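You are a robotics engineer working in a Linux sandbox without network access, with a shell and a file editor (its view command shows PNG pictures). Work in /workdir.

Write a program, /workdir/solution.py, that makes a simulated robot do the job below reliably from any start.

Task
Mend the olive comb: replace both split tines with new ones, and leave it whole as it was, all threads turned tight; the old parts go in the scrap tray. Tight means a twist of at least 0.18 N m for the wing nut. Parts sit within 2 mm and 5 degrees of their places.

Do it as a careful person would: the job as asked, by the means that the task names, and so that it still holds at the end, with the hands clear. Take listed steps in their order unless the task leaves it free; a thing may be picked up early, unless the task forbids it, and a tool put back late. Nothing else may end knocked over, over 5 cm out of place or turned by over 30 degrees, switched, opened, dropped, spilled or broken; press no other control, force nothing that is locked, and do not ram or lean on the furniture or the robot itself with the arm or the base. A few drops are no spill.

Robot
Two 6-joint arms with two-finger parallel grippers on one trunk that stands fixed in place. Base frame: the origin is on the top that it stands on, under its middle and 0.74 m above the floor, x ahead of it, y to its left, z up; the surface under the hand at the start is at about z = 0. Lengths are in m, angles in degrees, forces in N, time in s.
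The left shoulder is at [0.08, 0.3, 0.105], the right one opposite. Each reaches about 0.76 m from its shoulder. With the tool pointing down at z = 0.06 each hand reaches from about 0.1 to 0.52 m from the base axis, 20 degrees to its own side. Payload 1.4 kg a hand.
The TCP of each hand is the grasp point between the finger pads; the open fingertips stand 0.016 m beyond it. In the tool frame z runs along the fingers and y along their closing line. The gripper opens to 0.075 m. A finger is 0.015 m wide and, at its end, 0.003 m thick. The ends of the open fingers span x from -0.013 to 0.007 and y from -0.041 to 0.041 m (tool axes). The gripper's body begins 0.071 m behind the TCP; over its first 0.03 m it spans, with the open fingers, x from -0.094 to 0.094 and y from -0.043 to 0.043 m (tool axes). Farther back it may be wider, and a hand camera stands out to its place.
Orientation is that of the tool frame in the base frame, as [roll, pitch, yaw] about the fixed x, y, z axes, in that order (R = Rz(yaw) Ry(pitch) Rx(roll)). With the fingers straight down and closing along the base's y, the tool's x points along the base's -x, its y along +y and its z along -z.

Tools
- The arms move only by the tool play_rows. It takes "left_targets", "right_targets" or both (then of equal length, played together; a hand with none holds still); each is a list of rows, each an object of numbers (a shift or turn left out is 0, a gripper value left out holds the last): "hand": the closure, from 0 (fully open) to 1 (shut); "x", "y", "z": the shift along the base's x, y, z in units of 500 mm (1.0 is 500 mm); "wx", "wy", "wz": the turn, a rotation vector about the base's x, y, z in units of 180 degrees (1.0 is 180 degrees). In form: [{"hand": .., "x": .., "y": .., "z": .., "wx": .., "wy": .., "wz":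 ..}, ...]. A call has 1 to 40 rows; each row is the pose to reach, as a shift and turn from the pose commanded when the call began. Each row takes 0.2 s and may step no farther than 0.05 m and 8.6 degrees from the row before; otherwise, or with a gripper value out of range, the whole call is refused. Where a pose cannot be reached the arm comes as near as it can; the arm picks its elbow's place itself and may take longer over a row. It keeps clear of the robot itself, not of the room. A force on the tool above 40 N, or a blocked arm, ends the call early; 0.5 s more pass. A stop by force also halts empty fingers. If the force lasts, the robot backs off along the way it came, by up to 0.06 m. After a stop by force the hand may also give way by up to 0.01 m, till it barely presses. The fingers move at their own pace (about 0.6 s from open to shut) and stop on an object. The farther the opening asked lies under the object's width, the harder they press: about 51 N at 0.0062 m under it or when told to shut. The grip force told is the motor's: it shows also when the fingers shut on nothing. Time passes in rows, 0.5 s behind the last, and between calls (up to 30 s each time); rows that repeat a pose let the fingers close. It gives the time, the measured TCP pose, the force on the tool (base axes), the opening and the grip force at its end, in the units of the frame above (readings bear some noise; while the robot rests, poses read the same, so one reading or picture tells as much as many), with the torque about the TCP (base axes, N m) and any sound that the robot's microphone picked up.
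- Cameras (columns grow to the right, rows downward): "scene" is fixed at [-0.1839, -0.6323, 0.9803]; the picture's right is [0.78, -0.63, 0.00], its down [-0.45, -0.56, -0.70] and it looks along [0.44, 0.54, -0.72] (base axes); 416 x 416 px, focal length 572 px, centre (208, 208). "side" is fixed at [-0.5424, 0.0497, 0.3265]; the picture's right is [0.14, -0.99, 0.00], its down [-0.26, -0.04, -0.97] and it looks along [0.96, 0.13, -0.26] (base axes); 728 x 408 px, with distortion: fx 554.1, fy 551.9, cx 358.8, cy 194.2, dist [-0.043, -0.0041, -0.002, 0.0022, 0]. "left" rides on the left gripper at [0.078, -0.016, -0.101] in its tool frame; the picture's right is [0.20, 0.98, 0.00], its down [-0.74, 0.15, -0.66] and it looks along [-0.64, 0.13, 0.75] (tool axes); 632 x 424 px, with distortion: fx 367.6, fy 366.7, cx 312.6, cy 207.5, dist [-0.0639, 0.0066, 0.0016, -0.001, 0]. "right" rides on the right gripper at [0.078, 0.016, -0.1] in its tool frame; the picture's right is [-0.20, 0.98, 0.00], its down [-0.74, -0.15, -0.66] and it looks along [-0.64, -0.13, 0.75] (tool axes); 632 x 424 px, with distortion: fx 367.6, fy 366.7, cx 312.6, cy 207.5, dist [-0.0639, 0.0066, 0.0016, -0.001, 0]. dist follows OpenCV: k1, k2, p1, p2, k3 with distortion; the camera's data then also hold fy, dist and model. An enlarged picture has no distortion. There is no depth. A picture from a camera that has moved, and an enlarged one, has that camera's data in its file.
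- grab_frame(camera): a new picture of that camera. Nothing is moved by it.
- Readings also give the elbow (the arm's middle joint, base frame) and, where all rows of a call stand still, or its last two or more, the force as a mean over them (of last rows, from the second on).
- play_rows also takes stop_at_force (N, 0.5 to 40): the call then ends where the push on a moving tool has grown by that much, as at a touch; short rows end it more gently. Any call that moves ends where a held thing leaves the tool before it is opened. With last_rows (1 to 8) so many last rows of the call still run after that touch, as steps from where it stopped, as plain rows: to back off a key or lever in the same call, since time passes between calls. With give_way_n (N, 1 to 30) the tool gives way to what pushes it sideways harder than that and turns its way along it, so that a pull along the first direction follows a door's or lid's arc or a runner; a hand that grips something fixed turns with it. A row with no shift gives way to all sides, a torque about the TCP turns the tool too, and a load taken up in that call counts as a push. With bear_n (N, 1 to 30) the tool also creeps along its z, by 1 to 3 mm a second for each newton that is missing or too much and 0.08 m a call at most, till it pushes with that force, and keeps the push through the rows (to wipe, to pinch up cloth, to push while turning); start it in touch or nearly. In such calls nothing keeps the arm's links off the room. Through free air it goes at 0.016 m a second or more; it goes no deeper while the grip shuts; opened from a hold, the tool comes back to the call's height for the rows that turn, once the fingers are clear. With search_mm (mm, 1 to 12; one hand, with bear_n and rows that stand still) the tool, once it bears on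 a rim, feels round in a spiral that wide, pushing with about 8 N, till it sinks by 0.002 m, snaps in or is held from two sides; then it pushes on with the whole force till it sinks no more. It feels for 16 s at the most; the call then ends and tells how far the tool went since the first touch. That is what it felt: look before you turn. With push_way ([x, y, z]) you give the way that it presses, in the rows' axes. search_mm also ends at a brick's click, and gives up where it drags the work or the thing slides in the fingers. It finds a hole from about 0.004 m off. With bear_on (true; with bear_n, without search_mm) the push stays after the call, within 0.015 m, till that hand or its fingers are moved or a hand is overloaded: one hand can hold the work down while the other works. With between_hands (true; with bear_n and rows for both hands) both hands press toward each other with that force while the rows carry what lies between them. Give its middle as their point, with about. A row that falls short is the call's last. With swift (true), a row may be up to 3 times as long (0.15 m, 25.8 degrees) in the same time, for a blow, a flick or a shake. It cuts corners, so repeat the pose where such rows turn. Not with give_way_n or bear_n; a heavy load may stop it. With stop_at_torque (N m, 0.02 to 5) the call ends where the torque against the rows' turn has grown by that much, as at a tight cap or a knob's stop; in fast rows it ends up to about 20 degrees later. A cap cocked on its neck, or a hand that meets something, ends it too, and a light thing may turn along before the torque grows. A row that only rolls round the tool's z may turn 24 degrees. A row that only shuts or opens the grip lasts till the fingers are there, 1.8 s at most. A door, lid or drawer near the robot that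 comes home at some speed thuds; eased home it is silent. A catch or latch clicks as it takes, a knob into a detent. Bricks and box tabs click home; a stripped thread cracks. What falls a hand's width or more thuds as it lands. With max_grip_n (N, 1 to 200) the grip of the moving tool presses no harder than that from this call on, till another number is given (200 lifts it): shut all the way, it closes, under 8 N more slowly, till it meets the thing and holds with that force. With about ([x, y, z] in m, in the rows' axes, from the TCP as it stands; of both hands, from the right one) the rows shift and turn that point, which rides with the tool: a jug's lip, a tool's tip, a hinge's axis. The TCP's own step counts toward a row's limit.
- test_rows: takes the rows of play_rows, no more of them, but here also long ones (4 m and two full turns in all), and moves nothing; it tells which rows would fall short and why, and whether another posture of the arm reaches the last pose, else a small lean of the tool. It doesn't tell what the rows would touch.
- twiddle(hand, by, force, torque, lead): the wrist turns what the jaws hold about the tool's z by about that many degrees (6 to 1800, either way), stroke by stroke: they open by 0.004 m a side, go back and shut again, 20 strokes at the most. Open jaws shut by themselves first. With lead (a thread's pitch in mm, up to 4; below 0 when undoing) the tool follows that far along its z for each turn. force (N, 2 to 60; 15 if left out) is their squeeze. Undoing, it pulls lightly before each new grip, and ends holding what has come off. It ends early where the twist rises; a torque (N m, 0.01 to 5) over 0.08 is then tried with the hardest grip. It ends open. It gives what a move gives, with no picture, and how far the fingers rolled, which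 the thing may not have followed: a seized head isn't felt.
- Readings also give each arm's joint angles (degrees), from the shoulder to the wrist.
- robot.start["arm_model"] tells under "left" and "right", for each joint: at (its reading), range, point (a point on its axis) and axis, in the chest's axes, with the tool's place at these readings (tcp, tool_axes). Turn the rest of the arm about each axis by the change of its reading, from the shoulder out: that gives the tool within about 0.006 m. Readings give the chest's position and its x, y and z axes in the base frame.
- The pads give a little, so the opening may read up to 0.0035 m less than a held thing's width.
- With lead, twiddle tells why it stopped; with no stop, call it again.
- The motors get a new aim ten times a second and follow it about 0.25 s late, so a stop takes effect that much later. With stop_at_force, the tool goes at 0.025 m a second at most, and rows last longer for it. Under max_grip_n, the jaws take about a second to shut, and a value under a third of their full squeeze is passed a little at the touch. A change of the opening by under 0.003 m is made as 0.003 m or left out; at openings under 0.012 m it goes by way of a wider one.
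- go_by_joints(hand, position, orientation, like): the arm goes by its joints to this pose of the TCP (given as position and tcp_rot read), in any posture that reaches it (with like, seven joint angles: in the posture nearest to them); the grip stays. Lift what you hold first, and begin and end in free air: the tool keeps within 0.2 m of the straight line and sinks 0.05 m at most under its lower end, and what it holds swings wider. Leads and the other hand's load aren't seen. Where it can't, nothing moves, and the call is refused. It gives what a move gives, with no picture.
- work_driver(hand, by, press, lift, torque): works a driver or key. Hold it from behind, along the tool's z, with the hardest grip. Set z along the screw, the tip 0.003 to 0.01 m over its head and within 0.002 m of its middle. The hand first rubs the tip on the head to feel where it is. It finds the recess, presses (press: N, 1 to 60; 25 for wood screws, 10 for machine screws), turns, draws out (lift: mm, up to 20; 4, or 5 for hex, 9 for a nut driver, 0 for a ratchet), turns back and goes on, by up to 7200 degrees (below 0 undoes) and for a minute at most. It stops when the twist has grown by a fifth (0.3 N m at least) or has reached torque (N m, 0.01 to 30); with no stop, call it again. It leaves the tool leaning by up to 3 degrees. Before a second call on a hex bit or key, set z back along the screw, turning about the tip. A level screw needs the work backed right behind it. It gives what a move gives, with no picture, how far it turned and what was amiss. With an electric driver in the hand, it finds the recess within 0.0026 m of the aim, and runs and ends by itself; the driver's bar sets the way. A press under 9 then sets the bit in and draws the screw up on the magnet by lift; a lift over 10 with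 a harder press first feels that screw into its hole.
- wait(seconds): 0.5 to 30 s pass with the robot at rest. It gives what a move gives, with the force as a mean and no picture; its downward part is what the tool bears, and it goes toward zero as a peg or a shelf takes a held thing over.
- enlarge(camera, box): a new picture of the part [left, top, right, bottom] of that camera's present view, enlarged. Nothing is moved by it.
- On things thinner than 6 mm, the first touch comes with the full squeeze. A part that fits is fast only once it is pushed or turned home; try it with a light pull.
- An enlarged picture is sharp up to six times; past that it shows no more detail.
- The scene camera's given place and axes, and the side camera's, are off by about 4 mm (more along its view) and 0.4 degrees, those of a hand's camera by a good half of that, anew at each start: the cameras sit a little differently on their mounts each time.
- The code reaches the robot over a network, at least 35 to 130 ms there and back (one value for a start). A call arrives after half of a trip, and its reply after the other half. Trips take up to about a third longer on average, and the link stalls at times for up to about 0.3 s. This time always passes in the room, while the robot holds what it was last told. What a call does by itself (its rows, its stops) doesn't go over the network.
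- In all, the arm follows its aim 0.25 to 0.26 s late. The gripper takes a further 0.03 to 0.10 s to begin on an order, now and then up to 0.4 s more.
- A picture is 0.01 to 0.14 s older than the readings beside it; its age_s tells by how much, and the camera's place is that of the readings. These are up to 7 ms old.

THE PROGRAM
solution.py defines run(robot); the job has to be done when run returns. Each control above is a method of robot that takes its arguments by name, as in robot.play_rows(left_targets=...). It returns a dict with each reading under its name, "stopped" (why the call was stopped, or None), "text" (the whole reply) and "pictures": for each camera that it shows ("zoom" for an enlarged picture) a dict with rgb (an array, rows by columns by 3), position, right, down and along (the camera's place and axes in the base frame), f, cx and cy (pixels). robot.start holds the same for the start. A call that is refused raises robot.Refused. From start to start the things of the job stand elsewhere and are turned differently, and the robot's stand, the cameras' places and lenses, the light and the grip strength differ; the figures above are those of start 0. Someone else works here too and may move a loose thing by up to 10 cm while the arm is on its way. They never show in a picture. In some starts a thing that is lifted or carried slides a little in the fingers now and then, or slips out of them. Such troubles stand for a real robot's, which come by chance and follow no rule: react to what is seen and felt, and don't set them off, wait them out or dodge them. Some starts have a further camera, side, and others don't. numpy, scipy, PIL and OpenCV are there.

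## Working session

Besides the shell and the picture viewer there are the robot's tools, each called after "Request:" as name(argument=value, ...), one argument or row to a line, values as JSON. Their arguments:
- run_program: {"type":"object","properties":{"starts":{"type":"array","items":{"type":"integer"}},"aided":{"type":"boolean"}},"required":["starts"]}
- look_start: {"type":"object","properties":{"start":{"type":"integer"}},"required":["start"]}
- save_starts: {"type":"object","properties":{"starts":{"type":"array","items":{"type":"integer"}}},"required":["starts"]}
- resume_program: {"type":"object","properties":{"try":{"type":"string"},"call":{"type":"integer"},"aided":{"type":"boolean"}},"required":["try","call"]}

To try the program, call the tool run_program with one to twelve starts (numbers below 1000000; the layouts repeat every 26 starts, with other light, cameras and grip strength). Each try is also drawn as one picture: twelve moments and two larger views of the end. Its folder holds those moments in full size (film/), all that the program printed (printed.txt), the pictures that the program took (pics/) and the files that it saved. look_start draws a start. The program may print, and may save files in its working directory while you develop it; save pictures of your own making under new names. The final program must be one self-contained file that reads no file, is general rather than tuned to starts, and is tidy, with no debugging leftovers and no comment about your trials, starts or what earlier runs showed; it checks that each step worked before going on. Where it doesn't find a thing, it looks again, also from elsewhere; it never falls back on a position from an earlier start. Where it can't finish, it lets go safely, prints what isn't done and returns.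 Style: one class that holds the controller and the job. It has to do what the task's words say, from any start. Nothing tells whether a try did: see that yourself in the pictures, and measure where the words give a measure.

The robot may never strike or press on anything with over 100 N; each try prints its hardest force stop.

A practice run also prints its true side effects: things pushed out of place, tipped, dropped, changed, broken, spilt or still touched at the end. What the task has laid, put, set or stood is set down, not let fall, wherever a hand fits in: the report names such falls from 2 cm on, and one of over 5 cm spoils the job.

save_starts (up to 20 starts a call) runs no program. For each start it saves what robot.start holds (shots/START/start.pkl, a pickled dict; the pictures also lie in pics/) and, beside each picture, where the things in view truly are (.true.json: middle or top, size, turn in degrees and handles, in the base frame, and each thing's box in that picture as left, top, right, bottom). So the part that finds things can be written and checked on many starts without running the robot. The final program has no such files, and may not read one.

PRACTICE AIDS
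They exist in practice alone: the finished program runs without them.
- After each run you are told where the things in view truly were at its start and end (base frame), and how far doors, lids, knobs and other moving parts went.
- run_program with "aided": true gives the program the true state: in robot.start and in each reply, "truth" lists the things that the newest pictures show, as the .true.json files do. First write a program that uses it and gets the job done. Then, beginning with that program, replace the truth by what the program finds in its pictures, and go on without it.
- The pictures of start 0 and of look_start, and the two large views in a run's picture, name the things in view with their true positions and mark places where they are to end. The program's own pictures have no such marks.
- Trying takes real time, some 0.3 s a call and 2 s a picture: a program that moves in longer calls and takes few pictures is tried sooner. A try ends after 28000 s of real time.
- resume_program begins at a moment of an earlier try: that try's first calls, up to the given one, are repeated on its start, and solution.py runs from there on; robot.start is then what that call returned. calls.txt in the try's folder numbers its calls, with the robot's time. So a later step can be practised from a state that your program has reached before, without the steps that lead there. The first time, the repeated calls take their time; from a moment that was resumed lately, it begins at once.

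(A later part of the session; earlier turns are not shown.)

```bash
cd /workdir && sed -n 278,412p src/f_job.py
```

```text
            ends[some], lifted, shut = (
                self.clearance(hand, joints[level, some], opening, skip, False) - 1.5
                for level, opening in ((0, NUT_OPENING), (2, NUT_OPENING), (0, 16)))
            turning[some] = np.min([turning[some], lifted, shut], 0)
        return np.min([np.roll(turning, k) for k in range(-16, 17)]
                      + [np.roll(ends, k) for k in (-16, -14, 14, 16)], 0)

    def plan_strokes(self, name, x, least=0):
        """The hand, the tilt and the middle direction for half turns of a nut on the stud at x."""
        best = None
        for hand in SIDES:
            for tilt in (0, 6, 12, 18, 24, 32):
                merits = self.stroke_merits(hand, name, x, tilt)
                index = (merits + 0.1 * (np.roll(merits, 1) + np.roll(merits, -1))).argmax()
                worth = merits[index] - tilt / 12 + 2 * self.arms[hand].calibrated
                if merits[index] > least and (not best or worth > best.worth):
                    best = Record(hand=hand, tilt=tilt, middle=DIRECTIONS[index], worth=worth,
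                                  least=merits[index], grip=grip_pose(NUT_NIP, tilt))
        return best

    def prepare_strokes(self, name, x):
        plan = self.arrange(lambda margin: self.plan_strokes(name, x, margin))
        if not plan:
            raise RuntimeError(f"no room to turn the {name}")
        self.note("strokes", name, plan.hand, plan.tilt, plan.middle, "least %.1f" % plan.least)  # DEV
        return plan

    def stroke_start(self, name, plan, way, firm):
        """The tool's pose on a nut for a stroke this way (1 undoes), and the angle it can turn.

        For a firm stroke the fingers keep well off the bar and come already close to the wings.
        """
        pose = move(z=3 * firm) @ self.pose(name)
        ahead = wrap(way * (yaw_of(pose) - plan.middle) + 18 + 6 * firm, 180) - 18 + 6 * firm
        ahead = max(ahead, -96)
        start = pose @ spin("z", plan.middle + way * ahead - yaw_of(pose))
        return start @ plan.grip, way * (96 - ahead)

    def grip_nut(self, name, plan, way, firm):
        """Look at a nut on its stud and grip it; gives the tool's pose and the stroke's angle."""
        hand, lifts = plan.hand, move(z=np.array([NUT_LIFT, 45, 65]) - 3 * firm)
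        for _ in range(5):
            target, _ = self.stroke_start(name, plan, way, firm)
            if not is_near(self.pose(hand), lifts[0] @ target, 45, 25):
                reached = self.reach(hand, lifts @ target) > 2
                self.travel(hand, lifts[max(reached.sum() - 1, 0)] @ target, NUT_OPENING)
            elif not is_near(self.pose(hand), lifts[0] @ target, 9, 16):
                self.travel(hand, lifts[0] @ target, NUT_OPENING)
            if not self.nut_on_stud(self.see(hand, "comb") or self.lose("comb"), name):
                self.lose(name)
            target, angle = self.stroke_start(name, plan, way, firm)
            if is_near(self.pose(hand), lifts[0] @ target, 9, 16):
                break
        else:
            raise RuntimeError(f"cannot get over the {name}")
        over = move(z=20) @ target
        way_down = np.vstack([line(self.pose(hand), over, 20, 16)[-2:], line(over, target, 20)])
        self.follow(hand, way_down, NUT_OPENING)
        self.settle(hand, target, 1.6)
        self.close_on(hand, name)
        return target, angle

    def screw(self, name, angles):
        """The motions that take a nut along its thread by these angles."""
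        axis = self.pose(name)
        return axis @ move(z=angles * PITCH / 360) @ spin("z", angles) @ inv(axis)

    def turn(self, hand, name, start, angle, back=None, press=4):
        """Turn a gripped nut, pressing so that the comb stays; gives the tool's end pose.

        With an angle for back, the hand then lets go, rises and turns by that for the next stroke.
        """
        motions = self.screw(name, np.r_[[0] * (press // 10), eased(abs(angle) / 15) * angle])
        way = np.vstack([motions, motions[-1:]]) @ start
        presses, openings, end = [press] * len(motions) + [0], [0] * len(way), way[-1]
        if back is not None:
            away = self.way_back(name, end, back)
            way, presses = np.vstack([way, away]), presses + [0] * len(away)
            openings += [NUT_OPENING] * len(away)
        self.follow(hand, way, openings, presses)
        self.attach(name, "comb", motions[-1] @ self.pose(name))
        return end

    def way_back(self, name, end, angle):
        """Poses that open the hand on a nut, rise over its wings and turn there by the angle."""
        top = move(z=NUT_LIFT) @ end
        back = self.screw(name, angle * eased(abs(angle) / 23)) @ top
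        return np.vstack([[end, end], line(end, top, NUT_LIFT), back])

    def comes_off(self, hand, name, pose):
        """Pull lightly at a gripped nut. If it comes away it stays in the hand, else it is lowered."""
        place = self.things[name].place
        self.attach(name, hand, self.pose(name))
        free = False
        try:
            self.slide(hand, move(z=11) @ pose, 6)
            comb = self.match(self.look_at(hand, "comb"), "comb", self.level("comb"),
                              spread((4, 4, 5), (1.5, 1.5, 3)), True)
            free = comb.good and (inv(comb.pose) @ self.pose(name))[2, 3] > STUD_TOP + 3
            self.note("pull", name, "%.1f -> %.1f" % (place[2, 3], (inv(comb.pose) @ self.pose(name))[2, 3]))  # DEV
        finally:
            self.things[name].seats["comb"] = place
            if not free:
                self.things[name].parent, self.things[name].place = "comb", place
        if not free:
            self.slide(hand, pose, 6)
        return free

    def tighten(self, hand, name, start, angle):
        """Turn a gripped nut in short steps, pressing the comb down; tells whether it got tight."""
        angles, nut, heading = np.arange(0, angle, -4.0), self.things[name], yaw_of(self.pose("comb"))
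        way = self.screw(name, angles) @ start
        self.follow(hand, way[[0, 0, 0]], press=HOLD_DOWN * eased(2))
        step, twists, dragged, tight = 0, [0], 0, False
        while step < len(way) - 1 and not tight and dragged < 8:
            step = min(step + (1 if max(twists[-2:]) > 0.18 else 2), len(way) - 1)
            self.follow(hand, way[[step]], press=HOLD_DOWN)
            twists.append(self.state[hand + "_ft_torque"][2])
            if twists[-1] > 0.3 or twists[-1] > 0.2 and len(twists) % 4 == 0:
                self.see(hand, "comb")
                dragged = wrap(heading - yaw_of(self.pose("comb")))
            # The fewer readings a mean has, the more it must show. Nothing turns a sliding comb's nut.
            twist = max(np.mean(twists[-4:]), np.mean(twists[-2:]) - 0.08, twists[-1] - 0.14)
            tight = twist > (TIGHT if dragged < 3.5 else TIGHT - 0.09)
            self.twists = getattr(self, "twists", []) + ["%.0f:%.2f" % (-angles[step], twists[-1]) + (",%.0f" % dragged if dragged > 0.5 else "")]  # DEV
        self.note("tighten", name, "z %.1f" % nut.place[2, 3], tight, *getattr(self, "twists", [])); self.twists = []  # DEV
        end = way[max(step - (twists[-1] > 0.2), 0)]
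        self.follow(hand, np.array([end] * 3), press=np.linspace(HOLD_DOWN, 0, 3))
        self.attach(name, "comb", self.screw(name, min(angles[step] + dragged, 0)) @ self.pose(name))
        self.follow(hand, self.way_back(name, end, 0 if tight or dragged >= 8 else 180), NUT_OPENING)
        if dragged >= 8 and not tight:
            raise RuntimeError(f"the comb turns with the {name}")
        return tight

    def still_fits(self, name, plan):
```

```bash
cd /workdir && cat src/d_robot.py
```

```text
# --------------------------------------------------------------------------------- the robot

NUTS = ("first nut", "second nut")
SPARES = ("first spare", "second spare")
NUT_NIP, NUT_OPENING, NUT_LIFT = 9, 23, 27
HOLD_DOWN = 25  # N on a nut that is being tightened, so that the comb does not turn with it
TIGHT = 0.37  # N m read at the wrist; about 0.1 of it is the joints' friction and the reading's noise
DIRECTIONS = np.arange(-180, 180, 6.0)


def way_to_hold(turns, opening, widths, grips, rest=EYE, goals=EYE[None], lift=45):
    """A way to hold a kind of part.

    The turns leave the part looking the same. The fingers come with this opening and shut to
    within these widths; grips are the tool's poses on the part, the best first. So held, the part
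    is lifted by lift off the table and lies there as in rest; let go as in one of the goals, it
    comes to lie the right way up.
    """
    return Record(turns=turns, opening=opening, widths=widths, grips=list(grips), rest=rest,
                  goals=goals, lift=lift)


def shallow_grips(frame, heights, tilts):
    """Grips on a frame that take it with the very tips of the fingers."""
    return (frame @ grip_pose(*grid(heights, tilts)) @ move(z=-1.5)).reshape(-1, 4, 4)


TINE_TURNS, HALF_TURNS = spin("z", np.arange(0, 360, 15.0)), spin("z", [0, 180])
BAR_TURNS = np.vstack([HALF_TURNS, HALF_TURNS @ move(z=11.8) @ spin("x", 180)])
ALONG_BAR = move(np.array([[0], [-45], [45]]))
HANDLING = {
    "tine": way_to_hold(TINE_TURNS, 20, (5, 13.5), [
        *grip_pose(*np.transpose([(66, 10), (66, 20), (66, 0), (64, 30), (66, -15), (58, 40)])),
        *shallow_grips(EYE, [43], [52, 58, 64, -58, 90])], LYING),
    "split": way_to_hold(TINE_TURNS, 20, (5, 13.5), [
        *grip_pose(*np.transpose([(60, 52), (43, 50), (62, 40), (64, 28), (66, 12)])),
        *shallow_grips(EYE, [43], [58, 72, 90, 110, 125, -70, -110])], LYING),
    "nut": way_to_hold(HALF_TURNS, NUT_OPENING, (13.5, 18), grip_pose(NUT_NIP, [0, 8, 15, 22, 30])),
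    "bar": way_to_hold(BAR_TURNS, 48, (30, 36), grip_pose(7, [0, 8, 15, -10, -20])),
}
# The ways to hold a part that has fallen, in the order in which they are tried.
FALLEN = {
    "nut": [way_to_hold(HALF_TURNS, NUT_OPENING, (13.5, 18),
                        shallow_grips(EYE, [7], [0, 15, -15, 30, -30])),
            way_to_hold(HALF_TURNS, 50, (35, 42),
                        shallow_grips(spin("z", 90), [17], np.arange(-180, 180, 4)),
                        rest=move(z=14) @ spin("x", 122),
                        goals=(move(z=[0, 8, 8, 18, 18, 19, 19])
                               @ spin("x", [0, 20, -20, 30, -30, 36, -36])))],
    "bar": [way_to_hold(BAR_TURNS, 44, (30, 36), shallow_grips(ALONG_BAR, [7], [0, 15, -15]), lift=84),
            way_to_hold(BAR_TURNS, 26, (9, 14),
                        shallow_grips(ALONG_BAR @ move(z=6) @ spin("x", -90), [10], [0, 15, -15]),
                        rest=move(z=17) @ spin("x", 90),
                        goals=move(z=22) @ spin("x", [55, -55]), lift=84)],
}
FALLEN["tine"] = FALLEN["split"] = [way_to_hold(
    TINE_TURNS, 18, (5, 13.5), shallow_grips(EYE, [43, 28, 60], [90, 70, 110, 50, 25, -70, -90, -110]),
    LYING, LYING[None], 60)]


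class CombMender:
    """Keeps a model of the things on the table, and mends the comb with it.

    A thing's place is given in the frame of its parent: another thing, a hand, or None for the
    table. Its place is None while it has not been found. Steps raise RuntimeError when they fail.
    """

    def __init__(self, robot):
        self.robot, self.state = robot, robot.start
        self.lenses, self.whites = dict(robot.start["pictures"]), {}
        self.rng = np.random.default_rng(0)
        self.arms = {}
        for hand in SIDES:
            mount = inv(self.reading(hand)) @ camera_pose(self.lenses[hand])
            self.arms[hand] = Record(offsets=np.zeros(6), base=BASES[hand], given_mount=mount,
                                     mount=mount, aim=self.reading(hand), aim_known=False,
                                     lag=LAG, sag=np.zeros(6), lead=np.zeros(6), calibrated=False,
                                     parked=False)
        self.free_space = np.vstack([self.arm_spheres(hand) for hand in SIDES])
        parts = [("leaflet", "leaflet", None, None), ("comb", "body", None, None),
                 ("block", "block", None, None), ("tray", "tray", None, None),
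                 ("bar", "bar", "comb", move(z=BAR_SEAT))]
        parts += [(name, "nut", "comb", move(x, 0, NUT_SEAT)) for name, x in zip(NUTS, STUD_PLACES)]
        parts += [(name, "tine", "block", move(x, 0, SPARE_SEAT))
                  for name, x in zip(SPARES, SPARE_PLACES)]
        parts += [(f"tine {number}", "tine", "comb", move(x, 0, TINE_SEAT))
                  for number, x in enumerate(TINE_PLACES, 1)]
        self.things = {name: Record(kind=kind, parent=parent, place=place, seats={parent: place},
                                    rest=EYE, hold=None)
                       for name, kind, parent, place in parts}
        self.orange, self.split, self.lost = {}, {}, {}
        self.home, self.leaflet_doubt = None, 20

    # ---- the model

    def reading(self, hand):
        pose = move(*np.array(self.state[hand + "_position"]) * 1000)
        pose[:3, :3] = Rotation.from_euler("xyz", self.state[hand + "_tcp_rot"], True).as_matrix()
        return pose

    def joints(self, hand):
        return inverse(BASES[hand], self.reading(hand)) + self.arms[hand].offsets

    def posture(self, hand, poses):
        return inverse(self.arms[hand].base, poses)

    def tool(self, hand, joints):
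        return forward(self.arms[hand].base, joints)

    def room(self, hand, joints):
        return joint_room(joints - self.arms[hand].offsets)

    def reach(self, hand, poses):
        return self.room(hand, self.posture(hand, poses))

    def opening(self, hand):
        return self.state[hand + "_gripper_width"] * 1000

    def pose(self, name):
        """Where a thing or a hand's tool is."""
        if name is None:
            return EYE
        if name in SIDES:
            return self.tool(name, self.joints(name))
        return self.pose(self.things[name].parent) @ self.things[name].place

    def level(self, name):
        """A standing thing's pose without the small lean and height that the arm's errors lend it."""
        root = self.things[self.root(name)]
        return flatten(root.place @ inv(root.rest)) @ root.rest @ inv(root.place) @ self.pose(name)

    def attach(self, name, parent, pose):
        self.things[name].parent, self.things[name].place = parent, inv(self.pose(parent)) @ pose

    def put(self, name, parent, place):
        """Note a part's place on a parent; on the table, it then rests in just that attitude."""
        thing = self.things[name]
        thing.parent, thing.place, thing.rest = parent, place, inv(flatten(place)) @ place

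    def handling(self, name):
        return self.things[name].hold or HANDLING[self.things[name].kind]

    def children(self, name):
        return [child for child, thing in self.things.items() if thing.parent == name]

    def family(self, name):
        return [name] + [part for child in self.children(name) for part in self.family(child)]

    def root(self, name):
        parent = None if name in SIDES else self.things[name].parent
        return name if parent is None else self.root(parent)

    def shape(self, name):
        return SHAPES[self.things[name].kind]

    def known(self):
        """The things that stand somewhere known and are not in a hand."""
        return [name for name in self.things if self.root(name) not in SIDES
                and self.things[self.root(name)].place is not None]

    def corners(self, name):
        points = np.vstack([solid.starts for solid in self.shape(name).solids])
        return apply(self.pose(name), points)

    def spheres(self, hand, joints, opening, loaded=True):
        """Middles and radii of spheres on the arm, with the hand and its load last."""
        last = [hand_spheres(hand, round(opening))]
        for name in self.children(hand) if loaded else ():
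            last.append(moved(self.things[name].place, self.shape(name).spheres))
        groups = LINK_SPHERES + [np.vstack(last)]
        points = [apply(frame, group[:, :3])
                  for frame, group in zip(link_frames(self.arms[hand].base, joints), groups)]
        return np.concatenate(points, -2), np.concatenate([group[:, 3] for group in groups])

    def arm_spheres(self, hand):
        return np.column_stack(self.spheres(hand, self.joints(hand), self.opening(hand), False))

    # ---- planning

    def walls(self):
        """Directions and distances of the nearest walls there may be behind and beside the leaflet."""
        angles = np.array([72, 90, 108, -15, 15, 165, 195])
        ways = spin("z", yaw_of(self.pose("leaflet")) + angles)[:, :3, 0].T
        margins = np.where(np.abs(angles - 90) < 45, 20, 150)
        limits = [(self.free_space[:, :3] @ ways + self.free_space[:, 3:]).max(0) + margins]
        for name in set(self.children(None)) & set(self.known()):
            limits.append((self.corners(name) @ ways).max(0) + (25 if name == "leaflet" else 110))
        return ways, np.max(limits, 0)

    def gaps(self, points, radii, skip=()):
        """For each set of spheres, its least distance from the things, the pole and the walls."""
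        known, spheres = self.known(), numbered(points, radii)
        least = np.full(len(points), float(FAR))
        lower_gaps(least, spheres, FIXTURES)
        for root in set(self.children(None)) & set(known):
            origin, local = inv(self.pose(root)), moved(inv(self.pose(root)), spheres)
            local[:, 3] += self.leaflet_doubt if root == "leaflet" else 0
            if self.children(root):
                local = local[near_boxes(local, np.vstack([self.shape(root).boxes, LOAD_SPACE]))]
            for name in set(self.family(root)) - set(skip):
                lower_gaps(least, moved(inv(origin @ self.pose(name)), local), self.shape(name).boxes)
        if "leaflet" in known:
            ways, limits = self.walls()
            large = radii > 8
            room = limits - points[:, large] @ ways - radii[large, None]
            least = np.minimum(least, room.min((1, 2), initial=FAR))
        return least

    def clearance(self, hand, joints, opening, skip=(), loaded=True):
        """For each posture, the arm's least distance from anything."""
        points, radii = self.spheres(hand, joints, opening, loaded)
        base, wrist = len(LINK_SPHERES[0]), sum(map(len, LINK_SPHERES[:4]))
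        least = self.gaps(points[:, base:], radii[base:], skip)
        unknown = {"comb", "block"} - set(self.known())
        # The fingertips may brush the table; the rest of the hand keeps off it.
        heights = (points[..., 2] - np.where(radii > 2, radii + 2, -4.5))[:, wrist:] - 110 * bool(unknown)
        least = np.min([least, heights.min(1), own_gaps(hand, joints)], 0)
        for other in SIDES:
            if other != hand and self.arms[other].parked:
                boxes = np.insert(self.arm_spheres(other), [3, 3, 3], 0, 1)
                lower_gaps(least, numbered(points[:, radii > 2], radii[radii > 2] + 20),
                           boxes[boxes[:, 6] > 8])
        return least

    def choose(self, hand, poses, costs, lift, opening, shut=None, skip=(), need=1.5, margin=0):
        """Index and cost of the best tool pose that the hand can reach from lift above it."""
        heights = np.linspace(0, lift, int(lift / 30) + 2) if lift else np.zeros(1)
        joints = self.posture(hand, move(z=heights)[:, None] @ poses)
        room, body = self.room(hand, joints).min(0), hand_spheres(hand, 20)[::-3]
        lowest = (poses[:, 2, :3] @ body[:, :3].T + poses[:, 2, 3:] - body[:, 3]).min(1)
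        costs = np.where((room > 1.5 + margin) & (lowest > -4), costs + 20 / (np.abs(room) + 3), np.inf)
        order, best = np.argsort(costs)[:np.isfinite(costs).sum()], (None, np.inf)
        for rank, chunk in enumerate(np.split(order[:1500], [12, 24, 48, 96, 200, 400, 700, 1100])):
            if not len(chunk) or costs[chunk[0]] + 1 + rank ** 2 / 3 > best[1]:
                break
            gaps = self.clearance(hand, joints[:, chunk].reshape(-1, 6), opening, skip, False)
            gaps = gaps.reshape(len(heights), -1).min(0)
            totals = np.where(gaps > need, costs[chunk] + 12 / (np.abs(gaps) + 1), np.inf)
            if shut and totals.min() < best[1]:
                totals[self.clearance(hand, joints[0, chunk], shut, skip, False) < need - 1] = np.inf
            if totals.min() < best[1]:
                best = chunk[totals.argmin()], totals.min()
        return best

    def route(self, hand, goal, opening):
        """Postures to pass through on a free way to goal."""
        start = self.joints(hand)
        nodes = ends = np.array([start, goal])
        at_ends = self.clearance(hand, ends, opening)
        raised = self.posture(hand, move(z=[[60], [120], [180]]) @ self.tool(hand, ends)).reshape(-1, 6)

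        def free(joints):
            away = joint_distance(joints[:, None], ends)
            need = np.minimum((at_ends - 1.5 + away * wide / 175).min(1), wide)
            return self.clearance(hand, joints, opening) > need

        @lru_cache(None)
        def linked(i, j):
            return free(joint_line(nodes[i], nodes[j], 10)).all()

        for count, wide in ((0, 18), (150, 18), (20, 14), (300, 12), (40, 8), (600, 8)):
            linked.cache_clear()
            if count:
                between = start + self.rng.uniform(-0.3, 1.3, (count, 1)).clip(0, 1) * (goal - start)
                size = self.rng.uniform(0.1, 1, (count, 1))
                shifts = size * self.rng.normal([0, 0, 70], [70, 70, 50], (count, 3))
                tries = self.posture(hand, move(*shifts.T) @ self.tool(hand, between))
                tries += size ** 2 * self.rng.normal(0, [8, 5, 5, 12, 8, 25], (count, 6))
                tries = np.vstack([tries, raised]).clip(LOWEST + 6, HIGHEST - 6)
                tries = tries[self.room(hand, tries) > 2]
                nodes = np.vstack([ends, tries[free(tries)]])
            path = shortest_path(joint_distance(nodes[:, None], nodes) ** 1.6 + 200, linked)
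            if path:
                return nodes[path]
        raise RuntimeError(f"no free way for the {hand} arm")

    # ---- moving

    def send(self, hand, aims, openings=None):
        """Command the tool, a row for each pose as the motors would read it."""
        arm = self.arms[hand]
        self.restore_aim(hand)
        openings = np.broadcast_to(np.nan if openings is None else openings, len(aims))
        for first in range(0, len(aims), 40):
            chunk = aims[first:first + 40]
            steps = difference(arm.aim, chunk) / [500, 500, 500, 180, 180, 180]
            rows = [dict(zip(("x", "y", "z", "wx", "wy", "wz"), step.tolist())) for step in steps]
            for row, opening in zip(rows, openings[first:]):
                if np.isfinite(opening):
                    row["hand"] = float(1 - opening / WIDEST)
            strides = difference(np.concatenate([[arm.aim], chunk[:-1]]), chunk)
            swift = bool(norm(strides[:, :3], axis=1).max() > 48
                         or norm(strides[:, 3:], axis=1).max() > 8.4)
            self.state = self.robot.play_rows(**{hand + "_targets": rows}, swift=swift)
            arm.aim, arm.parked = chunk[-1], False
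            if self.state["stopped"] or "out of reach" in self.state["text"]:
                arm.aim, arm.aim_known = self.reading(hand), False
                if self.state["stopped"] or len(aims) > 1:
                    raise RuntimeError(f"the {hand} arm fell short: {self.state['stopped']}")

    def command(self, hand, joints, openings=None):
        motors = (joints - self.arms[hand].offsets).clip(LOWEST, HIGHEST)
        self.send(hand, forward(BASES[hand], motors), openings)

    def play(self, hand, way, openings=None, press=0.0, trim=0.0):
        """Move through postures, leading each joint by its lag and by what it takes to press."""
        arm, leads = self.arms[hand], []
        for change in np.diff(way, axis=0, prepend=[self.joints(hand)]):
            arm.lead = np.clip(arm.lead + 2 * change, -arm.lag, arm.lag)
            leads.append(arm.lead + arm.sag)
        self.command(hand, way + leads + np.reshape(press, (-1, 1)) * strain(way) + trim, openings)

    def follow(self, hand, poses, openings=None, press=0.0, trim=0.0):
        self.play(hand, self.posture(hand, np.asarray(poses)), openings, press, trim)

    def restore_aim(self, hand):
        """Make the robot's commanded pose known again, by commanding the one it stands in."""
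        arm = self.arms[hand]
        if not arm.aim_known:
            arm.aim, arm.aim_known = self.reading(hand), True
            self.state = self.robot.go_by_joints(
                hand=hand, position=list(self.state[hand + "_position"]),
                orientation=list(self.state[hand + "_tcp_rot"]),
                like=list(self.state[hand + "_joint angles"]))

    def back_off(self, hand):
        """Draw the hand away from anything that it may be touching."""
        steps = np.stack(grid([0, -1, 1], [0, -1, 1], [0, 1]), -1)
        shifts = move(*(12 * steps.T / norm(steps, axis=1).clip(1)))
        way = [self.joints(hand)]
        while len(way) < 8:
            tries = self.posture(hand, shifts @ self.tool(hand, way[-1]))
            gaps = self.clearance(hand, tries, self.opening(hand))
            if gaps[0] > -3:
                break
            way.append(tries[(gaps + 10 * self.room(hand, tries).clip(max=0)).argmax()])
        if len(way) > 1:
            self.note("back off", len(way), gaps.max())  # DEV
            self.play(hand, np.array(way[1:]))

    def travel(self, hand, pose, opening=None):
        """Go to a pose by a free way, and learn the joints' friction from how they arrive."""
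        self.back_off(hand)
        nodes = self.route(hand, self.posture(hand, pose), max(opening or 0, self.opening(hand)))
        way = [joint_line(a, b, 55) for a, b in zip(nodes, nodes[1:])]
        self.play(hand, np.vstack(way), opening)
        arm, miss = self.arms[hand], np.clip(nodes[-1] - self.joints(hand), -0.6, 0.6)
        arm.sag = np.clip(arm.sag + 0.1 * miss, -0.5, 0.5)
        arm.lag = np.clip(arm.lag + 0.1 * miss * arm.lead / arm.lag, 0.1, 0.8)

    def slide(self, hand, pose, step=20, trim=0.0):
        self.follow(hand, line(self.pose(hand), pose, step), trim=trim)

    def grip(self, hand, opening):
        self.send(hand, self.arms[hand].aim[None], opening)

    def nudge(self, hand, pose):
        """Shift the command by what the joints lack to reach pose."""
        aim, goal = inverse(BASES[hand], self.arms[hand].aim), self.posture(hand, pose)
        lead = aim - inverse(BASES[hand], self.reading(hand))
        self.command(hand, goal + lead.clip(-1.5, 1.5)[None])

    def settle(self, hand, pose, tolerance):
        for _ in range(4):
            if is_near(self.pose(hand), pose, tolerance, 1):
                break
            self.nudge(hand, pose)

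    def rise(self, hand):
        """Draw the hand straight up, clear of the things on the table, as far as it reaches."""
        poses = move(z=np.arange(0, max(135 - self.pose(hand)[2, 3], 9), 8)) @ self.pose(hand)
        reached = np.cumprod(self.reach(hand, poses[1:]) > -0.5).sum()
        if reached:
            self.slide(hand, poses[reached], 12)

    def park(self, hand, swing=None):
        """Fold the arm up, away from the work or else turned outward by about swing."""
        swings, reaches = grid(np.arange(-60, 91, 10), [215, 250, 285, 320])
        poses = (move(*BASES[hand][:2]) @ spin("z", swings * SIDES[hand]) @ move(reaches)
                 @ spin("z", 180) @ grip_pose(165, 15))
        costs = np.abs(swings - (30 if swing is None else swing)) / 20 + reaches / 50
        for name in {"comb", "block", "tray"} & set(self.known()) if swing is None else ():
            costs += 25 * np.exp(-norm(poses[:, :2, 3] - self.pose(name)[:2, 3], axis=1) / 150)
        index, _ = self.choose(hand, poses, costs, 0, WIDEST, need=5)
        if index is not None and not is_near(self.pose(hand), poses[index], 20, 10):
            self.travel(hand, poses[index])
        self.arms[hand].parked = True

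    def take_up(self, hand):
        """Get the other arm out of the way and this one ready for fine work."""
        for other in SIDES:
            if other != hand and not self.arms[other].parked:
                self.park(other)
        if not self.arms[hand].calibrated:
            self.calibrate(hand)
```

```bash
cd /workdir && cat src/e_sight.py; cat mock2.py; cat m2.sh
```

```text
    # ---- seeing

    def look(self, camera, middle=None, radius=0):
        """A view from a camera, enlarged on the ball of this radius round middle if one is given."""
        lens = self.lenses[camera]
        size = np.array(lens["rgb"].shape[1::-1])
        centre = half = size / 2
        if middle is not None:
            pose = self.pose(camera) @ self.arms[camera].mount if camera in SIDES else camera_pose(lens)
            seen = apply(inv(pose), middle)
            scale = lens["f"] / max(seen[2], 30)
            half = half * np.clip(radius * scale / half[1], 1 / 6, 1)
            centre = np.clip(seen[:2] * scale + [lens["cx"], lens["cy"]], half, size - half)
        box = np.rint(np.r_[centre - half, centre + half]).astype(int).tolist()
        picture = self.robot.enlarge(camera=camera, box=box)["pictures"]["zoom"]
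        view = make_view(picture, camera_pose(picture), self.whites.get(camera))
        view.camera, view.cover, self.whites[camera] = camera, [], view.white
        if camera in SIDES:
            arm = self.arms[camera]
            view.pose = self.pose(camera) @ arm.mount
            view.cover = [(hand_cover(self.opening(camera)), inv(arm.mount))]
        hide(view, np.vstack([POLE] + [self.arm_spheres(hand) for hand in SIDES if hand != camera]))
        self.keep(view)  # DEV
        return view

    def look_at(self, camera, name, pose=None):
        points = np.vstack([self.corners(part) for part in self.family(name)])
        if pose is not None:
            points = apply(pose @ inv(self.pose(name)), points)
        middle = (points.min(0) + points.max(0)) / 2
        return self.look(camera, middle, 1.1 * norm(points - middle, axis=1).max() + 12)

    def surroundings(self, view, name):
        """The parts that a view may show beside a thing and what it carries."""
        others = self.known() + self.children(view.camera)
        return [(self.shape(other).solids, inv(view.pose) @ self.pose(other)) for other in others
                if other not in self.family(name) + ["tray"]] + view.cover

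    def match(self, view, name, prior, cov, coarse=False):
        """Fit a thing with all that it carries to a view; the pose found is in the base frame."""
        origin = inv(self.pose(name))
        model = [(self.shape(part).solids, origin @ self.pose(part)) for part in self.family(name)]
        sight, prior = (view, model, self.surroundings(view, name)), inv(view.pose) @ prior
        start = search(sight, prior, cov, self.rng) if coarse else None
        found = fit([sight], prior, cov, start, (20, 10, 5, 3))
        self.note("match", view.camera, name, "q %.2f n %d" % (found.quality, found.count), to_vector(inv(prior) @ found.pose).round(1), coarse)  # DEV
        found.seen, found.pose = found.pose, view.pose @ found.pose
        found.good = found.quality > 0.48 and found.count >= 25
        return found

    def match_standing(self, view, name, prior, shift, turn, coarse=False):
        """Fit a thing that rests on the table, within about shift and turn of the prior."""
        cov = spread((shift, shift, 0.5), (0.3, 0.3, turn), inv(self.things[name].rest))
        if view.camera in SIDES:
            errors = (1.5, 0.6) if self.arms[view.camera].calibrated else (6, 2.5)
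            cov = cov + spread(*errors, inv(prior) @ self.pose(view.camera))
        return self.match(view, name, prior, cov, coarse)

    def spot(self, view, name):
        """Search a whole view for a thing that rests on the table."""
        thing, matches = self.things[name], []
        before, thing.place = thing.place, thing.rest
        points = np.vstack([moved(self.pose(part), self.shape(part).probes)
                            for part in self.family(name)])
        thing.place = None

        def allowed(places):
            x, y, yaw = places.T
            good = (x > -80) & (np.hypot(x, y) < 1000)
            if name == "leaflet":
                return good & (y * np.cos(yaw * RAD) > (x + 100) * np.sin(yaw * RAD))
            return good & (self.gaps(np.c_[x, y, 0 * x + 10][:, None], np.zeros(1)) > 0)

        least = points[:, 4].clip(0).sum() * {"leaflet": 0.35, "tray": 0.5}.get(name, 0.2)
        for merit, place in locate(view, points, allowed, self.rng, 3):
            self.note("spot", view.camera, name, "%.2f" % (merit / points[:, 4].clip(0).sum()), place.round())  # DEV
            if merit > least:
                least = max(least, 0.75 * merit)
                thing.place = planar(*place) @ thing.rest
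                close = view if view.camera in SIDES else self.look_at(view.camera, name)
                matches.append(self.match_standing(close, name, thing.place, 6, 4))
        thing.place = before
        enough = 0 if thing.kind in ("nut", "tine", "split") else 80
        return [found for found in matches if found.good and found.count > enough]

    def search_table(self, names):
        """Look for things all over the table, swinging the arms about; gives those not found."""
        missing = list(names)
        for swing in (None, 50, 15, -25, 80, -55):
            for hand in SIDES if swing is not None else ():
                self.park(hand, swing)
            for camera in sorted(self.lenses, key=lambda camera: camera in SIDES):
                view = self.look(camera)
                for name in list(missing):
                    matches = self.spot(view, name)
                    if matches:
                        self.things[name].place = best_of(matches).pose
                        self.things[name].place = self.level(name)
                        missing.remove(name)
                if not missing:
                    return []
        return missing

    def find(self, *names):
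        missing = self.search_table(names)
        if missing:
            raise RuntimeError(f"cannot find the {' or the '.join(missing)}")

    def see(self, hand, name):
        """Correct a resting thing's place by the hand's camera; gives the view if it is in it."""
        prior = self.level(name)
        view = self.look_at(hand, name)
        found = self.match_standing(view, name, prior, 4, 3)
        if found.count < 50:
            return None
        if found.quality < 0.64:
            found = best_of([found, self.match_standing(view, name, prior, 15, 12, True)])
        if found.quality < 0.58:
            found = best_of([found] + self.spot(self.look(hand), name))
        if not found.good:
            self.lose(name)
        self.things[name].place = found.pose
        return view

    def lose(self, name):
        self.lost[name] = self.pose(name)
        raise RuntimeError(f"the {name} is not where it was")

    def see_held(self, hand):
        """Measure how the part in the hand sits in the fingers; tells whether it could be made out."""
        name, = self.children(hand)
        view, pose = self.look_at(hand, name), self.pose(name)
        nip, is_nut = inv(self.things[name].place) @ NIP, self.things[name].kind == "nut"
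        cov = spread((1.5, 0.5, 1.5), (1.5, 2, 6 if is_nut else 1), nip)
        found = self.match(view, name, pose, cov)
        if found.quality < 0.62:
            turns = (-24, -12, 12, 24) if is_nut else ()
            slipped = cov + spread((5, 0, 5), (0, 10, 0), nip)
            found = best_of([found, self.match(view, name, pose, slipped, True)]
                            + [self.match(view, name, pose @ spin("z", turn), cov) for turn in turns])
        if found.good:
            self.attach(name, hand, found.pose)
        return found.good

    def nut_on_stud(self, view, name):
        """Measure the direction of a nut's wings and its height; tells whether it is there."""
        pose, cov = self.pose(name), spread((0.3, 0.3, 1), (0.3, 0.3, 10))
        found = self.match(view, name, pose, cov)
        if found.quality < 0.6:
            found = best_of([self.match(view, name, pose @ spin("z", yaw), cov)
                             for yaw in range(0, 180, 20)])
        if found.good:
            old, new = self.things[name].place, inv(self.pose("comb")) @ found.pose
            height = np.clip(0.7 * old[2, 3] + 0.3 * new[2, 3], NUT_SEAT - 1, STUD_TOP)
            self.things[name].place = move(old[0, 3], 0, height) @ spin("z", yaw_of(new))
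            self.note("height %.2f seen %.2f" % (old[2, 3], new[2, 3]))  # DEV
        return found.good

    def sits(self, hand, name):
        """Whether a part is seen in its place on the comb or the block."""
        self.see(hand, self.root(name))
        pose = self.pose(name)
        found = self.match(self.look_at(hand, name), name, pose, spread((0.5, 0.5, 3), (1.5, 1.5, 0.5)))
        return found.good and is_near(pose, found.pose, 2.5, 5)

    def track(self, views, name):
        """The match of a part that lies anyhow on which some views agree best."""
        thing, matches = self.things[name], []
        sights = [(view, self.surroundings(view, name)) for view in views]
        middle = move(*np.mean([solid.middle for solid in self.shape(name).solids], 0))
        for thing.place in trace(sights, self.shape(name).solids, HANDLING[thing.kind].rest, self.rng):
            found, fits = Record(pose=thing.place, cov=spread(3, 10, middle)), []
            for view in views * 2:
                found = self.match(view, name, found.pose, found.cov + spread(1.5, 2, middle))
                fits.append((found.quality, found.count))
            qualities, counts = np.array(fits[len(views):]).T
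            found.quality, found.count = qualities @ counts / max(counts.sum(), 1), counts.sum()
            found.good = found.quality > 0.48 and (counts >= 20).sum() > 1
            self.note("track", name, "q %.2f" % found.quality, counts, to_vector(found.pose).round())  # DEV
            matches.append(found)
        thing.place = None
        return best_of(matches)

    def views_of(self, hand, points):
        """Three views of some points, each from another side."""
        views, postures, middle = [], [], points.mean(0)
        for _ in range(3):
            self.travel(hand, self.viewpoint(hand, points, WIDEST, postures), WIDEST)
            postures.append(self.joints(hand))
            views.append(self.look(hand, middle, 1.1 * norm(points - middle, axis=1).max() + 30))
        return views

    def is_seated(self, hand, name, near):
        """Whether a lost part is in a seat that it had, or was to have, near this point."""
        thing = self.things[name]
        for parent, place in thing.seats.items():
            if parent not in (None, "tray") and norm((self.pose(parent) @ place)[:2, 3] - near) < 40:
                thing.parent, thing.place = parent, place
                view = self.inspect(hand, parent)
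                if thing.kind == "nut" and self.nut_on_stud(view, name) or self.sits(hand, name):
                    return True
        return False

    def seek(self, hand, name):
        """Find a part that has gone astray: in its seat, near where it was last, or anywhere."""
        thing, near = self.things[name], self.lost[name][:2, 3]
        if self.is_seated(hand, name, near):
            return
        for size in (70, 150, 0, 260):
            thing.parent, thing.place, thing.rest = None, None, HANDLING[thing.kind].rest
            if size:
                area = np.c_[border(size, size)[::3] + near, np.full(10, 20)]
                rough = self.track(self.views_of(hand, area), name)
                thing.place = rough.pose if rough.quality > 0.33 else None
            else:
                self.search_table([name])
            if thing.place is not None:
                found = self.track(self.views_of(hand, self.landmarks(name)), name)
                if found.good:
                    thing.place = found.pose
                    lowest = self.corners(name)[:, 2].min()
                    return self.put(name, None, move(z=-lowest * (lowest < 2.5)) @ found.pose)
        raise RuntimeError(f"cannot find the {name}")

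    def weigh_tines(self, view):
        """Add to each tine in the comb how orange its visible points look."""
        parts = [(self.shape(part).solids, inv(view.pose) @ self.pose(part))
                 for part in self.family("comb")] + view.cover
        orange = colour_maps(view, 1.5)[ORANGE]
        for name in self.children("comb"):
            if self.things[name].kind == "tine":
                seen = apply(inv(view.pose) @ self.pose(name), beads((0, 0, 35), (0, 0, 80), 0, 12)[:, :3])
                pixels = project(view, seen)
                reach, _, _ = cast(parts, rays_of(view, pixels))
                shown = ((np.abs(reach - norm(seen, axis=1)) < 12) & (pixels > 0).all(1)
                         & (pixels < view.size - 1).all(1))
                self.orange.setdefault(name, []).extend(sample_at(orange, pixels[None])[0][shown])

    def viewpoint(self, hand, points, opening, avoid=()):
        """A free tool pose from which the hand's camera sees points, unlike the postures to avoid."""
        mount, lens = self.arms[hand].mount, self.lenses[hand]
        best = max(220, 0.7 * norm(np.ptp(points, axis=0)))
        heading, slope, away, roll, above, aside = self.rng.uniform(
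            [0, 20, best - 30, -45, 0, -22], [360, 75, best + 320, 45, 22, 22], (25000, 6)).T
        poses = (move(*points.mean(0)) @ spin("z", heading) @ spin("x", -90 - slope) @ move(z=-away)
                 @ spin("z", roll) @ spin("x", -above) @ spin("y", aside) @ inv(mount))
        joints = self.posture(hand, poses)
        good = (self.room(hand, joints) > 2) & (poses[:, 2, 3] > 120)
        poses, joints = poses[good], joints[good]
        seen = apply(inv(poses @ mount), points).reshape(-1, 3)
        cover = [(hand_cover(opening), inv(mount))]
        cover += [(self.shape(name).solids, inv(mount) @ self.things[name].place)
                  for name in self.children(hand)]
        covered = cast(cover, seen / norm(seen, axis=1)[:, None])[1] > 0
        outside = (np.abs(seen[:, :2]) * lens["f"] > seen[:, 2:] * [290, 185]).any(1)
        costs = (25 * (covered | outside).reshape(-1, len(points)).mean(1) + cramp(joints) / 3
                 + joint_distance(joints, self.joints(hand)) / 100 + np.abs(away[good] - best) / 35)
        if len(avoid):
            unlike = norm((joints[:, None] - avoid) * [1, 1, 1, 1, 1.5, 0.6], axis=2).min(1)
            costs = costs - np.minimum(unlike, 70) / 8
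        index, _ = self.choose(hand, poses, costs, 0, WIDEST, need=22)
        if index is None:
            raise RuntimeError(f"the {hand} camera cannot be brought to look")
        return poses[index]

    def landmarks(self, name):
        """A few points spread over a thing and what it carries."""
        points = np.vstack([self.corners(part) for part in self.family(name)])
        chosen = [points[0]]
        while len(chosen) < 12:
            chosen.append(points[norm(points[:, None] - chosen, axis=2).min(1).argmax()])
        return np.array(chosen)

    def inspect(self, hand, name):
        """Go and look at a resting thing."""
        self.travel(hand, self.viewpoint(hand, self.landmarks(name), self.opening(hand)))
        return self.see(hand, name) or self.lose(name)

    def peek(self, hand, name):
        """Look at a resting thing that is hidden from here, moving only a little aside if that does."""
        poses = self.pose(hand) @ move(y=SIDES[hand] * np.array([-50, 50]))
        index, _ = self.choose(hand, poses, np.array([0, 3]), 0, self.opening(hand), need=4)
        if index is not None:
            self.travel(hand, poses[index])
        return index is not None and self.see(hand, name) or self.inspect(hand, name)

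    def calibrate(self, hand):
        """Find how the camera sits on the hand, and the joints' offsets, from views of the comb."""
        arm, fingers, views = self.arms[hand], [], []
        given = inv(arm.given_mount), spread((2.3, 2.3, 4.5), 0.25, arm.given_mount)
        for opening in (75, 45, 20, 60, 30) * 3:
            postures = [view.joints for view in views]
            self.travel(hand, self.viewpoint(hand, self.landmarks("comb"), opening, postures), opening)
            if len(fingers) < 4:
                close = self.look(hand, apply(self.pose(hand), [-5, 0, 5]), 42)
                fingers.append((close, [(finger_solids(self.opening(hand)), EYE)], ()))
                seat = fit(fingers, *given, reaches=(40, 25, 15, 8, 5, 3))
                self.note("fingers q %.2f" % seat.quality, to_vector(seat.pose @ arm.given_mount).round(2))  # DEV
                arm.mount = inv(seat.pose)
            view = self.look(hand)
            found = self.match_standing(view, "comb", self.level("comb"), 6, 3, True)
            if not views or found.quality < 0.62:
                found = best_of([found] + self.spot(view, "comb"))
            if not found.good:
                self.find("comb")
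                continue
            found = self.match(view, "comb", found.pose, spread(10, 5))
            found.joints, self.things["comb"].place = self.joints(hand) - arm.offsets, found.pose
            self.weigh_tines(view)
            views.append(found)
            while not self.solve_offsets(hand, views, seat) and len(views) > 1:
                del views[0]
            if len(views) == 5:
                arm.calibrated = True
                return
        raise RuntimeError(f"cannot calibrate the {hand} arm")

    def solve_offsets(self, hand, views, seat):
        """Fit the offsets and the camera's seat to the views; tells whether they agree."""
        arm, anchor = self.arms[hand], flatten(self.pose("comb"))
        joints = np.array([view.joints for view in views])
        seen = np.array([view.seen for view in views])
        play = [spread(0.7, 0.25, inv(view.seen) @ seat.pose) for view in views]
        weights = inv(np.linalg.cholesky([view.cov + cov for view, cov in zip(views, play)]))
        usual = np.array([0.5, 0.6, 0.7, 2.5, 1.5, 2.7, 1.5, 100, 100, 100])

        def unpack(x):
            base = true_base(hand, x[:6]) + [0, 0, x[6]]
            return x[:6], base, anchor @ planar(*x[7:10]), inv(seat.pose @ from_vector(x[10:]))

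        def misses(x):
            offsets, base, comb, mount = unpack(x)
            errors = to_vector(inv(forward(base, joints + offsets) @ mount @ seen) @ comb)
            return np.r_[(weights @ errors[..., None]).ravel(), x[:10] / usual,
                         np.linalg.solve(np.linalg.cholesky(seat.cov), x[10:])]

        solved = least_squares(misses, np.zeros(16), loss="soft_l1", f_scale=2)
        self.note("offsets", len(views), solved.x[:7].round(2), "cost %.1f" % solved.cost, np.abs(solved.fun).max().round(1))  # DEV
        arm.offsets, arm.base, self.things["comb"].place, arm.mount = unpack(solved.x)
        return np.abs(solved.fun).max() < 7
from mock import *
class F(M):
    def seek(s,h,n):
        t=s.things[n]
        if s.drop is not None: p,s.drop=s.drop,None
        else:
            p=s.pose(n)
            if t.kind=='nut' and lean_of(p)<40 or t.kind=='bar' and abs(p[2,2])>.4: s.out.append('L%.0f'%lean_of(p)); p=flatten(p)
        s.put(n,None,p)
    def fall(s,n,rest):
        g=s.g
        s.things[n].parent=None; s.things[n].place=None; sp=s.shape(n).spheres
        for _ in range(999):
            p=s.home@planar(*g.uniform([-180,-160,0],[180,160,360]))@rest
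            if p[0,3]>110 and s.gaps(apply(p,sp[:,:3])[None],sp[:,3],[n])[0]>1: break
        s.drop=p; s.lost[n]=p; t0=time.time(); s.out=['at%s g%.0f'%(p[:2,3].round(),s.gaps(apply(p,sp[:,:3])[None],sp[:,3],[n])[0])]
        s.retrieve('left',n); s.lost.clear()
    def case(s,title,f):
        t0=time.time(); keep=pickle.dumps(s.things); s.out=[]; s.title=title
        try: f(); r='ok'
        except RuntimeError as e: r='FAIL '+str(e); pickle.dump((s.things,s.arms,s.state,s.home),open('/tmp/f_%d_%s.pkl'%(s.n,title.replace(' ','')),'wb'))
        print(s.n,title,r,*s.out,'%.0fs'%(time.time()-t0),flush=True); s.things=pickle.loads(keep)
for n in map(int,sys.argv[1:]):
    r=Fake(n); m=r.m=F(r); m.n=n; m.out=[]; m.nr=0; m.title=''; m.g=np.random.default_rng(n+100*SEED); m.drop=None
    for i,(title,*call) in enumerate(m.steps()):
        if i==2:
            m.case('nut side',lambda:m.fall(NUTS[0],move(z=14)@spin('x',122)))
            if n%3==0: m.case('nut down',lambda:m.fall(NUTS[0],move(z=21.9)@spin('x',180)))
        if i==5 and n%3==1: m.case('bar edge',lambda:m.fall('bar',move(z=17)@spin('x',90)))
        if i==5: m.case('split',lambda:(m.fall(list(m.split)[0],LYING@spin('z',40)),m.scrap(list(m.split)[0])))
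        if i==7: m.case('spare',lambda:(m.fall(SPARES[0],LYING@spin('z',40)),call[0](*call[1:]))); break
        if i in(2,3): m.things[NUTS[i-2]].parent=None; m.things[NUTS[i-2]].place=None; continue
        m.insist(*call)
cd /workdir; for s in $@; do echo $s; done | xargs -P2 -I{} sh -c 'OMP_NUM_THREADS=1 timeout 280 python3 mock2.py {} > /tmp/m2_{}.txt 2>&1'; for s in $@; do cat /tmp/m2_$s.txt; done | cut -c1-170
```

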